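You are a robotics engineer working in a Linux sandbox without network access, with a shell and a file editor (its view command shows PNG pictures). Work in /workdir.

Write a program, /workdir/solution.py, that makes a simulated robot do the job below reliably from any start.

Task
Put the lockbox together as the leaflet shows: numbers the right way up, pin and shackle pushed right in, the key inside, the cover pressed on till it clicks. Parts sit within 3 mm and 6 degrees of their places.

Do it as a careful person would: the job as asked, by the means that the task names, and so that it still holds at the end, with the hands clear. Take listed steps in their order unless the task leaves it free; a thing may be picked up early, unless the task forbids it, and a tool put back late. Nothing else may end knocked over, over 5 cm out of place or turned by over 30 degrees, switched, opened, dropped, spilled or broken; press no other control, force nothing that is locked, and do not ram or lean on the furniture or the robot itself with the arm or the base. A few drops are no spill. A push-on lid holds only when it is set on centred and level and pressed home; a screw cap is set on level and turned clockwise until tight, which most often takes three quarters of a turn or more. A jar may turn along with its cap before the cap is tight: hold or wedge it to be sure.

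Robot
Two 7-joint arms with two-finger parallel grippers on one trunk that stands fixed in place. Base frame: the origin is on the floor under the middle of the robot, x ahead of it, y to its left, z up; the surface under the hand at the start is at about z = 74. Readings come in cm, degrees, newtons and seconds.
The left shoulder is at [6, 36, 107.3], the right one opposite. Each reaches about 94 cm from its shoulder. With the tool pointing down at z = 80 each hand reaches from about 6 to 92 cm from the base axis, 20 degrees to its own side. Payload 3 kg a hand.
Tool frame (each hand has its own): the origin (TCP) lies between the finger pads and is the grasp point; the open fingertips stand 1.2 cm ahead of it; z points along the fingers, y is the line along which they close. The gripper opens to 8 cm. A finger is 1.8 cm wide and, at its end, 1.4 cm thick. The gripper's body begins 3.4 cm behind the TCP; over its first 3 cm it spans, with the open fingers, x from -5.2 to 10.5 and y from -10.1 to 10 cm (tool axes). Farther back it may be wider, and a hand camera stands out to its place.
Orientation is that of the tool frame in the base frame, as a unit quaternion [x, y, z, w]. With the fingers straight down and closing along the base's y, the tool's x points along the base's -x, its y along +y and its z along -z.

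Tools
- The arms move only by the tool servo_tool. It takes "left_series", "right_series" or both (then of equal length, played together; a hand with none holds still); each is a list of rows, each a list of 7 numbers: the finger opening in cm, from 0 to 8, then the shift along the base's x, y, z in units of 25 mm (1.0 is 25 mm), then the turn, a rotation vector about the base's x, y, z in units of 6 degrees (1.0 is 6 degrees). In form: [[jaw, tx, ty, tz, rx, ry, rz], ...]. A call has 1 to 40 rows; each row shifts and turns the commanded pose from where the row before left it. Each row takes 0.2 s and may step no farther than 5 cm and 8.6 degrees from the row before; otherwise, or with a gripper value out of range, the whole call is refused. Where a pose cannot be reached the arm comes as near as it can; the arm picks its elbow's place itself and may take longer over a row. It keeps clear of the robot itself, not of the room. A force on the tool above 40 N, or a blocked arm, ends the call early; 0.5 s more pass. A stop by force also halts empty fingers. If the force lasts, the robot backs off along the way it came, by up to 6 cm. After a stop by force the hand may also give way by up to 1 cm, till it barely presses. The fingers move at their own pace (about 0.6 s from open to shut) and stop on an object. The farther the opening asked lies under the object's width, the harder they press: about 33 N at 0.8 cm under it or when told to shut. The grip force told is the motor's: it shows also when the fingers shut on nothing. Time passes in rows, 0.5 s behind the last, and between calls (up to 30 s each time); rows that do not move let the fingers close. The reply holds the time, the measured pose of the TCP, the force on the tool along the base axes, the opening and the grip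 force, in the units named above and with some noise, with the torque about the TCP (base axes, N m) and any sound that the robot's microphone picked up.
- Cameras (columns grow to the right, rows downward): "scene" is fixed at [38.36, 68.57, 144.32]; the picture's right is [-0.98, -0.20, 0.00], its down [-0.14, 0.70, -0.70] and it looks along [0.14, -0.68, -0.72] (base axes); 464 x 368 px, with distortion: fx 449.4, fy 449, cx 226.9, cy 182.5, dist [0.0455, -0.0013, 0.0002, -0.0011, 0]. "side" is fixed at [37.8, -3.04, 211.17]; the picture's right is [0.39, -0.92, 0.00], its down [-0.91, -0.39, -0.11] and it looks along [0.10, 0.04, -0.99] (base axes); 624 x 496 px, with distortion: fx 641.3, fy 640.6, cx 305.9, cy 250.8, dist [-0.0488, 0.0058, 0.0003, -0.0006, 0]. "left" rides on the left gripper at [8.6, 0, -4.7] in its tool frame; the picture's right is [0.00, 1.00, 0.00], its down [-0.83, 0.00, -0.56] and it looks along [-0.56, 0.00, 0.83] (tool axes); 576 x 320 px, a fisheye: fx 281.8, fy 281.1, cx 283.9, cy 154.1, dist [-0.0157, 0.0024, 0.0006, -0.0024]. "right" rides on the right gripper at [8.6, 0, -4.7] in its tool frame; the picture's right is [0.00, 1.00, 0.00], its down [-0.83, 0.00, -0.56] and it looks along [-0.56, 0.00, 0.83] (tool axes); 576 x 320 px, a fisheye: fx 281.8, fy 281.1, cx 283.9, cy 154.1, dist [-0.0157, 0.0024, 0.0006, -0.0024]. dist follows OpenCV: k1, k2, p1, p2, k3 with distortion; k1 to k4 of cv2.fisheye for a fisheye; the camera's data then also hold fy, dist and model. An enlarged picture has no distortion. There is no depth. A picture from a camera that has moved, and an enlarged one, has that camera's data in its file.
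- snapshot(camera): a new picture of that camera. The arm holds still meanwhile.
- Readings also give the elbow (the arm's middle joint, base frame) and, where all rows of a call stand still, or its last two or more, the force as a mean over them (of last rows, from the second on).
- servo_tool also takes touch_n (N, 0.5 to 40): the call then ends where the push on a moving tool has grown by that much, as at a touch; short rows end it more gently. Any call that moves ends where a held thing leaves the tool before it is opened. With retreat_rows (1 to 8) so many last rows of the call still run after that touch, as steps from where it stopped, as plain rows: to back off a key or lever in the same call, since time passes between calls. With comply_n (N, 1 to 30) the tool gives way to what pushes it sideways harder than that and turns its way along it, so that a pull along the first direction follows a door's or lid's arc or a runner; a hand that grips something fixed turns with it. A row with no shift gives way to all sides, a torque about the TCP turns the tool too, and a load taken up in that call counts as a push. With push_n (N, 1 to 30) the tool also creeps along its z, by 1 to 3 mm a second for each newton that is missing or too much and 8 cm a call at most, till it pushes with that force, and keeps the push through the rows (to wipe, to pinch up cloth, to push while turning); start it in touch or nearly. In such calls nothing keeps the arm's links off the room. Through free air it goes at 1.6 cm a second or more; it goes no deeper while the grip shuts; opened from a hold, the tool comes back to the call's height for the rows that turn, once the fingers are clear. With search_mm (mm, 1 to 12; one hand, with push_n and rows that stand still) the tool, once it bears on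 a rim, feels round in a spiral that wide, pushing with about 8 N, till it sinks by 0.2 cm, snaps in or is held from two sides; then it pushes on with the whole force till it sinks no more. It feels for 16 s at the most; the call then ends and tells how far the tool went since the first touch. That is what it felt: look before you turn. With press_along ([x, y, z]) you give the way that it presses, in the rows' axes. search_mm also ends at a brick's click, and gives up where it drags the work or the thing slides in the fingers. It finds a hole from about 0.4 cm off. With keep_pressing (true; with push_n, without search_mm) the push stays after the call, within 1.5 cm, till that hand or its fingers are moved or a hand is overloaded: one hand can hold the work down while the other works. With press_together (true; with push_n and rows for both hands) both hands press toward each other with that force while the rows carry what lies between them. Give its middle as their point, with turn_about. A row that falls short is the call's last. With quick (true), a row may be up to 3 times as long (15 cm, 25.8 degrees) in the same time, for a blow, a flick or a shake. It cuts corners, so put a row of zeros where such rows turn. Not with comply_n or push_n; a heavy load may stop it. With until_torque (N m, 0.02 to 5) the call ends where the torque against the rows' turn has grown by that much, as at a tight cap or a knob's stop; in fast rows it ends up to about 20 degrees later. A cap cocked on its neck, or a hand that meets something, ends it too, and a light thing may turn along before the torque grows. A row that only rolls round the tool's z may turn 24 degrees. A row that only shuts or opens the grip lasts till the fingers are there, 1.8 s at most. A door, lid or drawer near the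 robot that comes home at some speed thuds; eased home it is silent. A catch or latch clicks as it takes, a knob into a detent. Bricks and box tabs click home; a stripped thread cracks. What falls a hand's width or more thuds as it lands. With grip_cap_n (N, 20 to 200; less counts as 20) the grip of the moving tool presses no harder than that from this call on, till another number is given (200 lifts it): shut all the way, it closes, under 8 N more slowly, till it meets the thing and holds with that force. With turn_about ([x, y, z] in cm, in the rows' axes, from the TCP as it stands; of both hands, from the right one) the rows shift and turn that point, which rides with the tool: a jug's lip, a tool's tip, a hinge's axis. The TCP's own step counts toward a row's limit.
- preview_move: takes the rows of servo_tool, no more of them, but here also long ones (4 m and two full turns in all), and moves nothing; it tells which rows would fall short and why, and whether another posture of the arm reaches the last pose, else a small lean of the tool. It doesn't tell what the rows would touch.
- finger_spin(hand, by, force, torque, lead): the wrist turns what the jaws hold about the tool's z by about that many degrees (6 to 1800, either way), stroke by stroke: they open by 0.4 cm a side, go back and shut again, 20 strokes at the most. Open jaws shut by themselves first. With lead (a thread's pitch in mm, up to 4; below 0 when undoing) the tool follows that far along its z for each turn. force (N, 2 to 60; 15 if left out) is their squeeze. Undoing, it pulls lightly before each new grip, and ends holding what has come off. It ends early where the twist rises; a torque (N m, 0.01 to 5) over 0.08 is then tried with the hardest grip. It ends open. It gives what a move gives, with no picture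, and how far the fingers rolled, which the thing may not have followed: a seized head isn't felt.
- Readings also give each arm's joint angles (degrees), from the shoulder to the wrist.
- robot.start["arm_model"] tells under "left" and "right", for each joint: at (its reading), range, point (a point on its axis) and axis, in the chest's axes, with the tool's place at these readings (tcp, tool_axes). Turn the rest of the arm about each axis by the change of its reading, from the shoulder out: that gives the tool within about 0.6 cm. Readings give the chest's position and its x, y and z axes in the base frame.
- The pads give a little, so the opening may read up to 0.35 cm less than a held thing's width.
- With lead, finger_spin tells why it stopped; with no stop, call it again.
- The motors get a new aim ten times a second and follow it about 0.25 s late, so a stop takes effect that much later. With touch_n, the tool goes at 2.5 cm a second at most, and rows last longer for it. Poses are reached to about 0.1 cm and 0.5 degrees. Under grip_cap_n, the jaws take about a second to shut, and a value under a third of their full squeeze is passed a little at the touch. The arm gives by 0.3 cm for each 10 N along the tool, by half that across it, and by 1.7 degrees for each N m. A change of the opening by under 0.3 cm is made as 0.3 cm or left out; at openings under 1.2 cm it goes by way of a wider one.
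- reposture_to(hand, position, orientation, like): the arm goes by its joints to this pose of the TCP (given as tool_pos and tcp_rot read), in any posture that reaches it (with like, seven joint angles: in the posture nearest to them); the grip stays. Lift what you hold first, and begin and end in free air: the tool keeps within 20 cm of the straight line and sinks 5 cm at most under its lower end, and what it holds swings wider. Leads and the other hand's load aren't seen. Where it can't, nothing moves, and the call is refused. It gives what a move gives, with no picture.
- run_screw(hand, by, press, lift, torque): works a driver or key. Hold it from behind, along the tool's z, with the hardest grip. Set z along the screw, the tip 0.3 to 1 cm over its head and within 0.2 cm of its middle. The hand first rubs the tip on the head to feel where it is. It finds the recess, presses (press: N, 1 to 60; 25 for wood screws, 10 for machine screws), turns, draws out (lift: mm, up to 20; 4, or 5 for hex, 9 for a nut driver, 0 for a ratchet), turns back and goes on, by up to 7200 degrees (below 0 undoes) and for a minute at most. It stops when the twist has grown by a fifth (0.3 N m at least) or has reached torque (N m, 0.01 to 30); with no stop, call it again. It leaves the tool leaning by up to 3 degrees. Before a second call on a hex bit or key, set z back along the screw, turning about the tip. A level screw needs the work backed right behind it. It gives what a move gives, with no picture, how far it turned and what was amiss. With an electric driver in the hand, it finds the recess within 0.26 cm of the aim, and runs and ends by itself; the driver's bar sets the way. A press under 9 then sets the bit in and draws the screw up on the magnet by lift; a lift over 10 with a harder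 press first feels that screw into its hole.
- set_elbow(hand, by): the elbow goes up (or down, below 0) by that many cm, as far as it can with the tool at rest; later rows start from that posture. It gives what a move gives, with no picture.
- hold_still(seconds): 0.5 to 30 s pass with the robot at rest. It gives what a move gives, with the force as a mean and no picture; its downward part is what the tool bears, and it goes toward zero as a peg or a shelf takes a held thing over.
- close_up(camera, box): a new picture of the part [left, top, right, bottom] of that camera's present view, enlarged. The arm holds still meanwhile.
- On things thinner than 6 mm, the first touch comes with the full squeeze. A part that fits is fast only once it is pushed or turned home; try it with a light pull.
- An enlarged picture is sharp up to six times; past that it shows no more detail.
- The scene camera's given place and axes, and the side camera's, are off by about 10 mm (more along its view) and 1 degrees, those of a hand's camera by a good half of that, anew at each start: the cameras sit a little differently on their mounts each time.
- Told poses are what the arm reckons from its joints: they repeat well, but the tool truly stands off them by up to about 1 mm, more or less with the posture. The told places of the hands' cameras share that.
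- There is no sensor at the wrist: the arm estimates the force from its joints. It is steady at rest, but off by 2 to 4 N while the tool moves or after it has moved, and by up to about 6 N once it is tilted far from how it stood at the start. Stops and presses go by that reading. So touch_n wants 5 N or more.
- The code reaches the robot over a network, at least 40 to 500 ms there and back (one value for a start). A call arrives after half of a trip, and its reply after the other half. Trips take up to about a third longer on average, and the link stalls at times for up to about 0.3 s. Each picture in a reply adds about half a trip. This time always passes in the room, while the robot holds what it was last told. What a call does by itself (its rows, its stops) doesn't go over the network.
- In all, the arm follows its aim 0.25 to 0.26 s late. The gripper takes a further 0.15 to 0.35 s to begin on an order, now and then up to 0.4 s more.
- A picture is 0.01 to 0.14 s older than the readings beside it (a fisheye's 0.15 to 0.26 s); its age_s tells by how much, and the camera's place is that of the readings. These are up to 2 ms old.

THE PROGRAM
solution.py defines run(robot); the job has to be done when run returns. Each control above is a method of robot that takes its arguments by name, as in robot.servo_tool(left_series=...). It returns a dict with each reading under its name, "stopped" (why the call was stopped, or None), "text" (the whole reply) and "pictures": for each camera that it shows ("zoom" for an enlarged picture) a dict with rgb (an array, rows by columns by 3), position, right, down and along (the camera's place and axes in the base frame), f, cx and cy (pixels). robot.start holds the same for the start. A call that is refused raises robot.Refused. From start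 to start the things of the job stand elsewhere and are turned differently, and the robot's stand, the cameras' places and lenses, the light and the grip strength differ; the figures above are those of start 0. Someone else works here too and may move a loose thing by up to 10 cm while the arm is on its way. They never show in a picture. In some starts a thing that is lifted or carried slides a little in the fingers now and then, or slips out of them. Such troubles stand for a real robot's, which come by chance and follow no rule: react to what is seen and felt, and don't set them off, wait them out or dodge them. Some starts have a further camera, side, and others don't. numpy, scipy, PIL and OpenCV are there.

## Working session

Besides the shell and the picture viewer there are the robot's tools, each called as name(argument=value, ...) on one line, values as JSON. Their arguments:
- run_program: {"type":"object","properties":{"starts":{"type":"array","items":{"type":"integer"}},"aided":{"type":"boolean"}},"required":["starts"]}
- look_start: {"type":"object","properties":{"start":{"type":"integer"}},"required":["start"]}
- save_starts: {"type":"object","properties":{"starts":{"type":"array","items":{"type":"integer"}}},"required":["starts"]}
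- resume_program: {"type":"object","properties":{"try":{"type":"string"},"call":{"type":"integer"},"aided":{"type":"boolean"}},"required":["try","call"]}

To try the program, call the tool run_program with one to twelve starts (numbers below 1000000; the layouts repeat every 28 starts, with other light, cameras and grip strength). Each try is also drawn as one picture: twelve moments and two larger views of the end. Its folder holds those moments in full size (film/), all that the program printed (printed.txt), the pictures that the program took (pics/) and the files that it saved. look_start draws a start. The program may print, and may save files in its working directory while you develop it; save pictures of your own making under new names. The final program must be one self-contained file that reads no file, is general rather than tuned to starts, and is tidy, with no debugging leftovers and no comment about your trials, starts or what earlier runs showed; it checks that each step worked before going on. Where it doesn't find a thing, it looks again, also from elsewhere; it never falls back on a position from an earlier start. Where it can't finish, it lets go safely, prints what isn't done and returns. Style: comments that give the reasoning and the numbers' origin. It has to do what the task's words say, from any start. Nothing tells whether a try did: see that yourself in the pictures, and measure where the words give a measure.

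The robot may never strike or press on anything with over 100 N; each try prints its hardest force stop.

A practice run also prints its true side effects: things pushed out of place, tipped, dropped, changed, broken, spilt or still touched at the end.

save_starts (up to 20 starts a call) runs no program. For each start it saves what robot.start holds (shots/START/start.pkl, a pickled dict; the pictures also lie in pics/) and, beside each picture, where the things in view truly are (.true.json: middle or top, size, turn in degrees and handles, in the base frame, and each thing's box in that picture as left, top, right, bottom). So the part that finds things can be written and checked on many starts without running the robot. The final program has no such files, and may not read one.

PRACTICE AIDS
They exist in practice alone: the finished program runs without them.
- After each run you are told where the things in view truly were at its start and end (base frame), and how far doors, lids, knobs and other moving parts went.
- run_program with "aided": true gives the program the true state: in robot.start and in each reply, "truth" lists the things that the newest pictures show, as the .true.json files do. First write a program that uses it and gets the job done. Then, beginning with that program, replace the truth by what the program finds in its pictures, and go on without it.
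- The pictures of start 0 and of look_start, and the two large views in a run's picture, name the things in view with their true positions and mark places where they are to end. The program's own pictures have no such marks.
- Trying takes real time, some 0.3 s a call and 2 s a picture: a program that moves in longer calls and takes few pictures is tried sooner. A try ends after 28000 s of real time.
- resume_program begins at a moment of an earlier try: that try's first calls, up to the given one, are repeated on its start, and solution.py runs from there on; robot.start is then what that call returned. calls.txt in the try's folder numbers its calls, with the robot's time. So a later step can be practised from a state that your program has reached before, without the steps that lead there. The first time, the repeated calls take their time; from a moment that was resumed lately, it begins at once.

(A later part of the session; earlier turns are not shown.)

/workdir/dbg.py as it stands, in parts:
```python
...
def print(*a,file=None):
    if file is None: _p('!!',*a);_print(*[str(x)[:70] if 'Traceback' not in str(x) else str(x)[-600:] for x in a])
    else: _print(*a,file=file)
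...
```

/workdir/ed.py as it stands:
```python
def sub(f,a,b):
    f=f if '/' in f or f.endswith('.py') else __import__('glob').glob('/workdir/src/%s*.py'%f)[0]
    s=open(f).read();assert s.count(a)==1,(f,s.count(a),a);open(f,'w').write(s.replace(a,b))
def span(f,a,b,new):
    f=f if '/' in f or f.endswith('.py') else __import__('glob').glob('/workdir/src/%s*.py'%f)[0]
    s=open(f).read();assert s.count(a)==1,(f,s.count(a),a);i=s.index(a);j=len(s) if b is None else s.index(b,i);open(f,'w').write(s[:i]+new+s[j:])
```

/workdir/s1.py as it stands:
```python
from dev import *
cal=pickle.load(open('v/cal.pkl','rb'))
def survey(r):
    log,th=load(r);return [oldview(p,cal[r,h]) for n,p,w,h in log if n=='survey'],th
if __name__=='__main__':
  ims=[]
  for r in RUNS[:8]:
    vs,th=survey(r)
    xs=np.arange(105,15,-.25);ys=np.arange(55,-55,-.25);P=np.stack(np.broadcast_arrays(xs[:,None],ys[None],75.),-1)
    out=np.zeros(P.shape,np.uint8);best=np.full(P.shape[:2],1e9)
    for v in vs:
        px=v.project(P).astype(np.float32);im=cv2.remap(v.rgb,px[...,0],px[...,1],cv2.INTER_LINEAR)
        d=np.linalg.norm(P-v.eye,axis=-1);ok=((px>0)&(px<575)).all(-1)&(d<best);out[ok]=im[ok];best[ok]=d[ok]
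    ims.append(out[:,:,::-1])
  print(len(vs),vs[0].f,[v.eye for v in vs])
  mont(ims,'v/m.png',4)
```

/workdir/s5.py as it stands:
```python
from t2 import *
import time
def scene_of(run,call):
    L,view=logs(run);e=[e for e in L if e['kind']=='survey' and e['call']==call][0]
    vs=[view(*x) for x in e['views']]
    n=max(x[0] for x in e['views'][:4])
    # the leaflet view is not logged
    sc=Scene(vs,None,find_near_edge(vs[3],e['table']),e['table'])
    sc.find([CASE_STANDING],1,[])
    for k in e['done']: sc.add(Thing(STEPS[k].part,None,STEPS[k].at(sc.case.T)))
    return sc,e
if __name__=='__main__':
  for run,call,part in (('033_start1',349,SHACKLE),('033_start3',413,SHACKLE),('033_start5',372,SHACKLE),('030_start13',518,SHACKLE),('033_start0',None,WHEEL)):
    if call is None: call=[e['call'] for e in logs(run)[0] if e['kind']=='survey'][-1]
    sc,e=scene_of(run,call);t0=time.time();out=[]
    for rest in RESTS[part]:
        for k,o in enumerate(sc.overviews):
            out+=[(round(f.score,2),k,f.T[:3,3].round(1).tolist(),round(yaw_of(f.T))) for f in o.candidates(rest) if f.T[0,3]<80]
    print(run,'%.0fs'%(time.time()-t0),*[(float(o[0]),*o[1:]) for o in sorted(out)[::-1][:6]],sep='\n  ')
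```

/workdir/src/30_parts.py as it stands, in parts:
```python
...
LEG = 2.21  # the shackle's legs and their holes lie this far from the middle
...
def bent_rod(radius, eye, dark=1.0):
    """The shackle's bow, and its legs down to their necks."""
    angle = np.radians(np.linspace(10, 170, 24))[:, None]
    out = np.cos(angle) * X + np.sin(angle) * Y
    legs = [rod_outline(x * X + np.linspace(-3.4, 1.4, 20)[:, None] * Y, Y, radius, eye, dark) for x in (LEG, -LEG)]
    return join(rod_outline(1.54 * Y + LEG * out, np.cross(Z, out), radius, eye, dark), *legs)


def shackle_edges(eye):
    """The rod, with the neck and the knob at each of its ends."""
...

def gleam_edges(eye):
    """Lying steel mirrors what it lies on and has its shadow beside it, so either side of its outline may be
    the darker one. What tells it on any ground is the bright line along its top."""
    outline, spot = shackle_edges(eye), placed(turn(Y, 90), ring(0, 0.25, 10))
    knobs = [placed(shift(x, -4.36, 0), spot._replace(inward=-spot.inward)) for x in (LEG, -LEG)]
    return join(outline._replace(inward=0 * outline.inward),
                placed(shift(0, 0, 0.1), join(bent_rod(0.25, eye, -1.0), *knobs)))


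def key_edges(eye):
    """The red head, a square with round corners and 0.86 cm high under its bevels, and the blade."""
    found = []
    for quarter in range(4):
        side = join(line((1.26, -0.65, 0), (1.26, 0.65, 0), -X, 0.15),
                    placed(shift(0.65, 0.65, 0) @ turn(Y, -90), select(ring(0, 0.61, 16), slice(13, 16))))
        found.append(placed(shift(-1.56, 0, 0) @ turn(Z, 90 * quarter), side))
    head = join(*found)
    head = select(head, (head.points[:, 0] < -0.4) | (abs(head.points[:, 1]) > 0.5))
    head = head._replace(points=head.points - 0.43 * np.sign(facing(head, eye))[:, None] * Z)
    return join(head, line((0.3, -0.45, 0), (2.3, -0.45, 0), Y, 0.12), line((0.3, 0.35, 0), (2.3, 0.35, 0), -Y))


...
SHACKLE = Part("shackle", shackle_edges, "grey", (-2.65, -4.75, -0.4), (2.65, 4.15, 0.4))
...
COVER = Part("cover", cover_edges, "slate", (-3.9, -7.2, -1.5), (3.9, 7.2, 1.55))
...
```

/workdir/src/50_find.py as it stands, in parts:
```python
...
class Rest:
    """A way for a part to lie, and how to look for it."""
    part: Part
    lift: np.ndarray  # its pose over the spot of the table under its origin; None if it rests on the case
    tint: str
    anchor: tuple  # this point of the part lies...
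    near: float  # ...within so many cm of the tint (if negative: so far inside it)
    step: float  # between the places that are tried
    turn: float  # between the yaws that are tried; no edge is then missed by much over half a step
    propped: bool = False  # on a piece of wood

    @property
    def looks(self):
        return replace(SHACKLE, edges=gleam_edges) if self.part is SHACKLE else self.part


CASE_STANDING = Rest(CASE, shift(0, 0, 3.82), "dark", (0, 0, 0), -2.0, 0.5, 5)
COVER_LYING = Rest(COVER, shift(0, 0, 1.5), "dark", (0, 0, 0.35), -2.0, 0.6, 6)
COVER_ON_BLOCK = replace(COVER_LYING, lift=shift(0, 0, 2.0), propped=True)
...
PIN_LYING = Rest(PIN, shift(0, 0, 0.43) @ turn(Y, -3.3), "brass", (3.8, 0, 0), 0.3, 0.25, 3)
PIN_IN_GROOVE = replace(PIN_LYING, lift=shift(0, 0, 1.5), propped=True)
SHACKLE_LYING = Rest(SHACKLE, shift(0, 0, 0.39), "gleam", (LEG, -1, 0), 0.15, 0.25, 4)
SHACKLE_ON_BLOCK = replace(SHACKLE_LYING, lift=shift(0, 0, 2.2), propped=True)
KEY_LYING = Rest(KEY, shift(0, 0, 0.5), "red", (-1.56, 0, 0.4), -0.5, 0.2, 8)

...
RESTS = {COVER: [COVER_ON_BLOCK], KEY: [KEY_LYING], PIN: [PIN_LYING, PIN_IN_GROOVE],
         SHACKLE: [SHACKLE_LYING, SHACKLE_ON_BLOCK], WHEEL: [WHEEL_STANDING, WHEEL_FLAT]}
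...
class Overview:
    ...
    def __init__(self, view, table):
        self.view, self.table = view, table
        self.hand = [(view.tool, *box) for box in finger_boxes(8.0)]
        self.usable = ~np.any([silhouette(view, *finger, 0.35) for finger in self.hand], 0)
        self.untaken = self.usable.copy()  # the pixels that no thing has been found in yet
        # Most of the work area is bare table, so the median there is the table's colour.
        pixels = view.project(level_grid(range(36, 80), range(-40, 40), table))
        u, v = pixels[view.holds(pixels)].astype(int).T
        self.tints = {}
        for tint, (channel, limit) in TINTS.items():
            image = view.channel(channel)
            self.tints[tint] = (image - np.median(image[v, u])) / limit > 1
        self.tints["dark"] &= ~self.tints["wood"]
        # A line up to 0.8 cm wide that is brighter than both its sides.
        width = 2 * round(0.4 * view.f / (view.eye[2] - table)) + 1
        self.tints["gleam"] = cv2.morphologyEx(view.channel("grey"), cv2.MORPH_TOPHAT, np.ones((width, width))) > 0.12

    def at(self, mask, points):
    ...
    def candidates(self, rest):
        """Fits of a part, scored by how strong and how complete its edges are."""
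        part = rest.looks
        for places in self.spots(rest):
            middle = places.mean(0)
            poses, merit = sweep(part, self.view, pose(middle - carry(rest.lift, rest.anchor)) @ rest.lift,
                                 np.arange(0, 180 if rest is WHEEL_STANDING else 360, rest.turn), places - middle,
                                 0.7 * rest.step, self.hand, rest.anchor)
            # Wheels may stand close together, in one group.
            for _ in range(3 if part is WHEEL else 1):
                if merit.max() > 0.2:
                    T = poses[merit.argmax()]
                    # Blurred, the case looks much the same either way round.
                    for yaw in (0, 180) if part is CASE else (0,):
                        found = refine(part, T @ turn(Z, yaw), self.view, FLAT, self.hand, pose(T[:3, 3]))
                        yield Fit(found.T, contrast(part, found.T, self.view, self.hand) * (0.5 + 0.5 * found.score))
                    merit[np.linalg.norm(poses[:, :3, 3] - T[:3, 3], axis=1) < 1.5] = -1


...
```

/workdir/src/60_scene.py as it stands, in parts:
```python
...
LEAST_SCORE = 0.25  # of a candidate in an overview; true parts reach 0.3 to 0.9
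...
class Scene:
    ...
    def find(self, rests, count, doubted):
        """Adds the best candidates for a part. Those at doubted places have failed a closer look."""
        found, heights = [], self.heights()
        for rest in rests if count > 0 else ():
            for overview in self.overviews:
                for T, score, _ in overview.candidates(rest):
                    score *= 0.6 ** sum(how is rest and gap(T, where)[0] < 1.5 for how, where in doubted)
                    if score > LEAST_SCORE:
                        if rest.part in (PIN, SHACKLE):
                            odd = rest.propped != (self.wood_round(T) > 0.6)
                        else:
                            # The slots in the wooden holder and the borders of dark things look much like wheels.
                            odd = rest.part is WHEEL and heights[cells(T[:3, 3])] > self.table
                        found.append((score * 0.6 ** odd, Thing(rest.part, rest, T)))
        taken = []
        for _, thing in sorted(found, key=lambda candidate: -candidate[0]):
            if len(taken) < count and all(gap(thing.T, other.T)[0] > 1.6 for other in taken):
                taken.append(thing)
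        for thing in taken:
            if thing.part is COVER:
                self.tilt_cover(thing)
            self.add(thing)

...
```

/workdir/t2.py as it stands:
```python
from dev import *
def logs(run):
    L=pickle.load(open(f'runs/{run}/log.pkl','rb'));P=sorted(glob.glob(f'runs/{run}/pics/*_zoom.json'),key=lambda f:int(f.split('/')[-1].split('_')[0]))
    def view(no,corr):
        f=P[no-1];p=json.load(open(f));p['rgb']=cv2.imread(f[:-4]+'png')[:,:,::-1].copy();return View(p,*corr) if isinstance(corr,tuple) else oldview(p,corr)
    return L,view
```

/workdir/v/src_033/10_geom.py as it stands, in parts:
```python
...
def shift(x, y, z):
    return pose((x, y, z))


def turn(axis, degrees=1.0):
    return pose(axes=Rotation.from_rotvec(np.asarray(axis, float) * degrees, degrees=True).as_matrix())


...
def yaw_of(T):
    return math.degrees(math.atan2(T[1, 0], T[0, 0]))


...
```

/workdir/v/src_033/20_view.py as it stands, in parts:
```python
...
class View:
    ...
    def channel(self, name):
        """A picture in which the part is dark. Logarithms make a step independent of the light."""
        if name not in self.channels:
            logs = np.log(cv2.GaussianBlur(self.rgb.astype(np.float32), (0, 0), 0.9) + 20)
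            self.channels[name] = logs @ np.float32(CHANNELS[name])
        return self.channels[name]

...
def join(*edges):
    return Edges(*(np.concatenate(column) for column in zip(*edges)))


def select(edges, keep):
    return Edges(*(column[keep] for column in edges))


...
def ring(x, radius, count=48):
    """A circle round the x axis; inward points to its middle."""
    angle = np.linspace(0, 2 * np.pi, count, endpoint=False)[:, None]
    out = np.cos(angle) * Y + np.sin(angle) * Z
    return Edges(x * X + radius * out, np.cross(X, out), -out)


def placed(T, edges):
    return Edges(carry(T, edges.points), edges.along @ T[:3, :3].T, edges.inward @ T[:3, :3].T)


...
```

View /workdir/v/a.png

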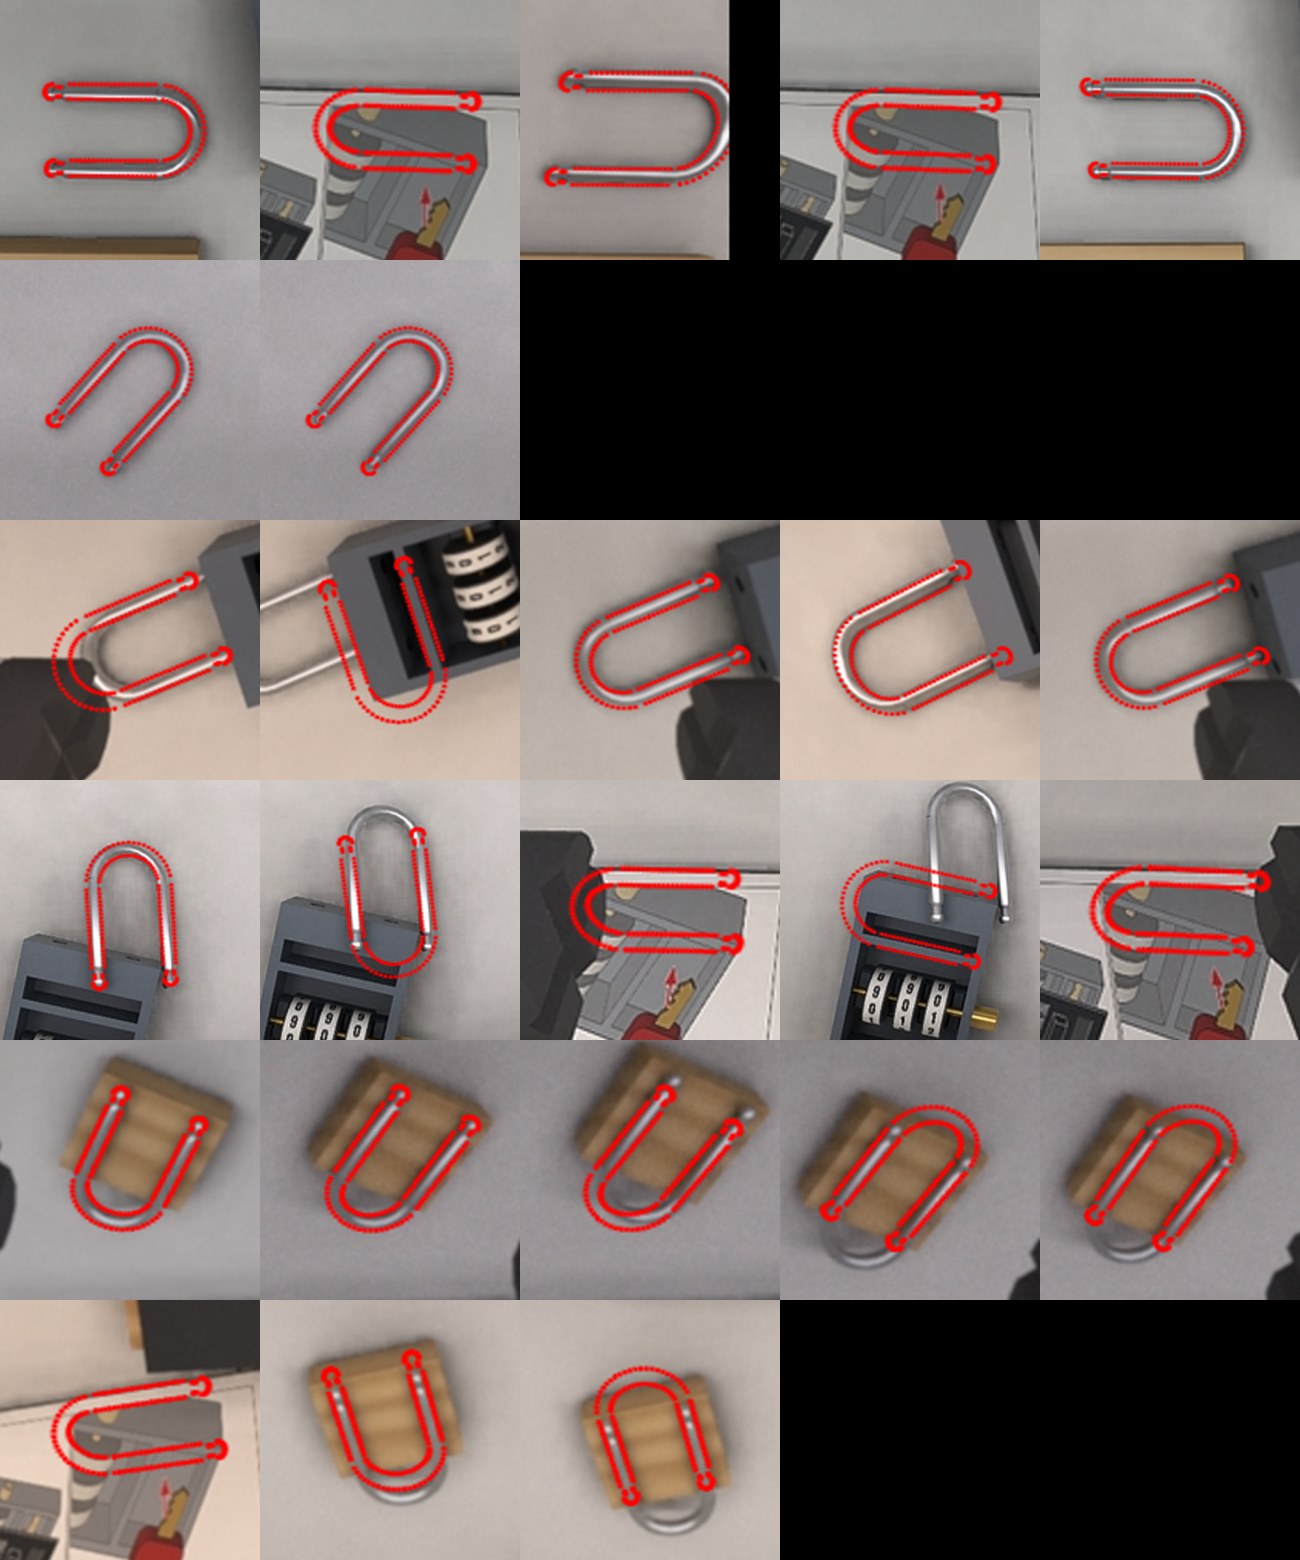

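```bash
cd /workdir; cat > e2.py <<'E'
from ed import *
span('30','def gleam_edges(eye):','def key_edges','''def gleam_edges(eye, half_width=0.17):
    """The bright line along the top of the shackle, and the bright spots on its knobs."""
    spot = placed(turn(Y, 90), ring(0, half_width, 10))
    knobs = [placed(shift(x, -4.36, 0), spot._replace(inward=-spot.inward)) for x in (LEG, -LEG)]
    return placed(shift(0, 0, 0.1), join(bent_rod(half_width, eye, -1.0), *knobs))


def lying_shackle_edges(eye):
    """Steel mirrors what it lies on and has its shadow beside it: either side of its outline may be the darker."""
    outline = shackle_edges(eye)
    return join(outline._replace(inward=0 * outline.inward), gleam_edges(eye, 0.25))


def leg_edges(eye):
    outline = shackle_edges(eye)
    return select(outline, outline.points[:, 1] < 1.6)


''')
sub('50','''    propped: bool = False  # on a piece of wood

    @property
    def looks(self):
        return replace(SHACKLE, edges=gleam_edges) if self.part is SHACKLE else self.part
''','''    propped: bool = False  # on a piece of wood
    guise: Part = None  # what is seen of the part from afar, if not its outline


def lying(part):
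    """A part as it looks from close by while no hand holds it."""
    return replace(SHACKLE, edges=lying_shackle_edges) if part is SHACKLE else part
''')
span('50','SHACKLE_LYING = Rest','KEY_LYING = Rest','''# From afar, steel shows on the table only by its gleam, and on wood by its colour.
SHACKLE_LYING = Rest(SHACKLE, shift(0, 0, 0.39), "gleam", (LEG, -1, 0), 0.1, 0.25, 4,
                     guise=replace(SHACKLE, edges=gleam_edges))
SHACKLE_ON_BLOCK = Rest(SHACKLE, shift(0, 0, 2.2), "wood", (0, -1, -0.4), -1.0, 0.3, 5, propped=True,
                        guise=replace(SHACKLE, channel="steel", edges=leg_edges))
''')
sub('50','''        part = rest.looks
''','''        part = rest.guise or rest.part
''')
sub('50','''        self.tints["gleam"] = cv2.morphologyEx(view.channel("grey"), cv2.MORPH_TOPHAT, np.ones((width, width))) > 0.12
''','''        bright = cv2.morphologyEx(view.channel("grey"), cv2.MORPH_TOPHAT, np.ones((width, width))) > 0.15
        labels, _ = ndimage.label(bright)
        self.tints["gleam"] = bright & (np.bincount(labels.ravel())[labels] > 0.5 * width ** 2)
''')
sub('60','''                    if score > LEAST_SCORE:
''','''                    if score > LEAST_SCORE * (0.5 if rest.part is COVER else 1):  # it may lean, and is tried level
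''')
E
python3 e2.py; cat > s6.py <<'E'
from s5 import *
for run,call in (('033_start1',349),('033_start3',413),('033_start5',372),('030_start13',518),('033_start3',59),('033_start5',65)):
    sc,e=scene_of(run,call);out=[];t0=time.time()
    sc.find([PIN_LYING],1-(3 in e['done']),[]);sc.find([COVER_ON_BLOCK],1,[]);t1=time.time()
    for rest in RESTS[SHACKLE]:
        for k,o in enumerate(sc.overviews):
            for f in o.candidates(rest):
                if (f.T[0,3]<86 or f.T[1,3]<-20) and f.score>.17: out.append((f.score,k,f.T,o))
    out.sort(key=lambda o:-o[0]);print(run,'%.0f %.0f'%(t1-t0,time.time()-t1),*['%.2f %s %d|'%(s,T[:3,3].round(1),yaw_of(T)) for s,k,T,o in out[:5]])
E
export OMP_NUM_THREADS=1; python3 s6.py & python3 -m cProfile -s cumtime s3.py 3 20 | head -32 | cut -c1-150; wait
```

```text
start3 19s pin 0.3 -0.1 0| sha 0.1 0.0 0| 8 pin 0.53/0.00 sha 0.62/0.13 whe 0.35/0.21
         7833950 function calls (7815103 primitive calls) in 19.664 seconds

   Ordered by: cumulative time

   ncalls  tottime  percall  cumtime  percall filename:lineno(function)
    542/1    0.004    0.000   19.689   19.689 {built-in method builtins.exec}
        1    0.001    0.001   19.689   19.689 s3.py:1(<module>)
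        6    0.001    0.000   18.354    3.059 60_scene.py:75(find)
     3881    4.179    0.001   15.320    0.004 20_view.py:222(merits)
      128    0.000    0.000   11.504    0.090 s3.py:14(cand)
      128    0.009    0.000   11.504    0.090 50_find.py:183(candidates)
       66    0.073    0.001    8.436    0.128 50_find.py:71(sweep)
        6    0.002    0.000    6.994    1.166 20_view.py:243(search)
28002/26846    0.006    0.000    6.830    0.000 {built-in method builtins.max}
        1    0.000    0.000    6.825    6.825 60_scene.py:98(tilt_cover)
        3    0.000    0.000    6.824    2.275 60_scene.py:102(<genexpr>)
        2    0.001    0.001    6.824    3.412 50_find.py:108(measure_cover)
     5101    0.205    0.000    5.512    0.001 20_view.py:140(trace)
    19553    2.397    0.000    3.944    0.000 20_view.py:20(project)
     4160    0.782    0.000    2.955    0.001 20_view.py:46(holds)
   186737    2.871    0.000    2.871    0.000 {method 'reduce' of 'numpy.ufunc' objects}
      150    0.159    0.001    2.380    0.016 20_view.py:178(fit)
       74    0.001    0.000    2.289    0.031 50_find.py:83(refine)
     5376    0.006    0.000    2.178    0.000 {method 'all' of 'numpy.ndarray' objects}
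     8352    0.003    0.000    2.176    0.000 _methods.py:66(_all)
   124446    1.759    0.000    1.782    0.000 10_geom.py:42(carry)
     9651    0.213    0.000    1.424    0.000 20_view.py:101(rod_outline)
    34847    0.364    0.000    1.243    0.000 numeric.py:1556(cross)
     2023    0.046    0.000    1.082    0.001 30_parts.py:59(bent_rod)
    30828    0.440    0.000    0.912    0.000 20_view.py:128(behind_box)
       72    0.002    0.000    0.896    0.012 __init__.py:1(<module>)
033_start1 7 5 0.71 [ 49.9 -12.   74.4] 0| 0.70 [ 50.  -11.9  74.4] -1| 0.67 [ 50.  -11.9  74.4] 0| 0.42 [ 50.  -14.3  74.4] 178| 0.21 [ 49.9 -16.   74.4] 178|
033_start3 7 3 0.59 [ 37.8 -21.1  74.4] 48| 0.20 [ 38.4 -21.7  74.4] 49|
033_start5 7 3 0.64 [47.8 -9.4 74.3] -155| 0.59 [47.8 -9.2 74.3] -155| 0.57 [47.9 -9.2 74.3] -156| 0.54 [47.9 -9.5 74.3] -155| 0.38 [47.1 -7.6 74.3] 24|
030_start13 7 4 0.33 [33.2 -3.3 74.2] 92| 0.30 [34.7 -3.2 74.2] -84|
033_start3 8 4 0.62 [ 82.8 -12.5  76.2] -116| 0.59 [ 82.5 -12.4  76.2] -116| 0.33 [ 84.  -11.7  74.4] -116| 0.30 [80.5 -9.9 74.4] 61|
033_start5 8 3 0.61 [ 88.5 -23.4  76.2] -74|
```

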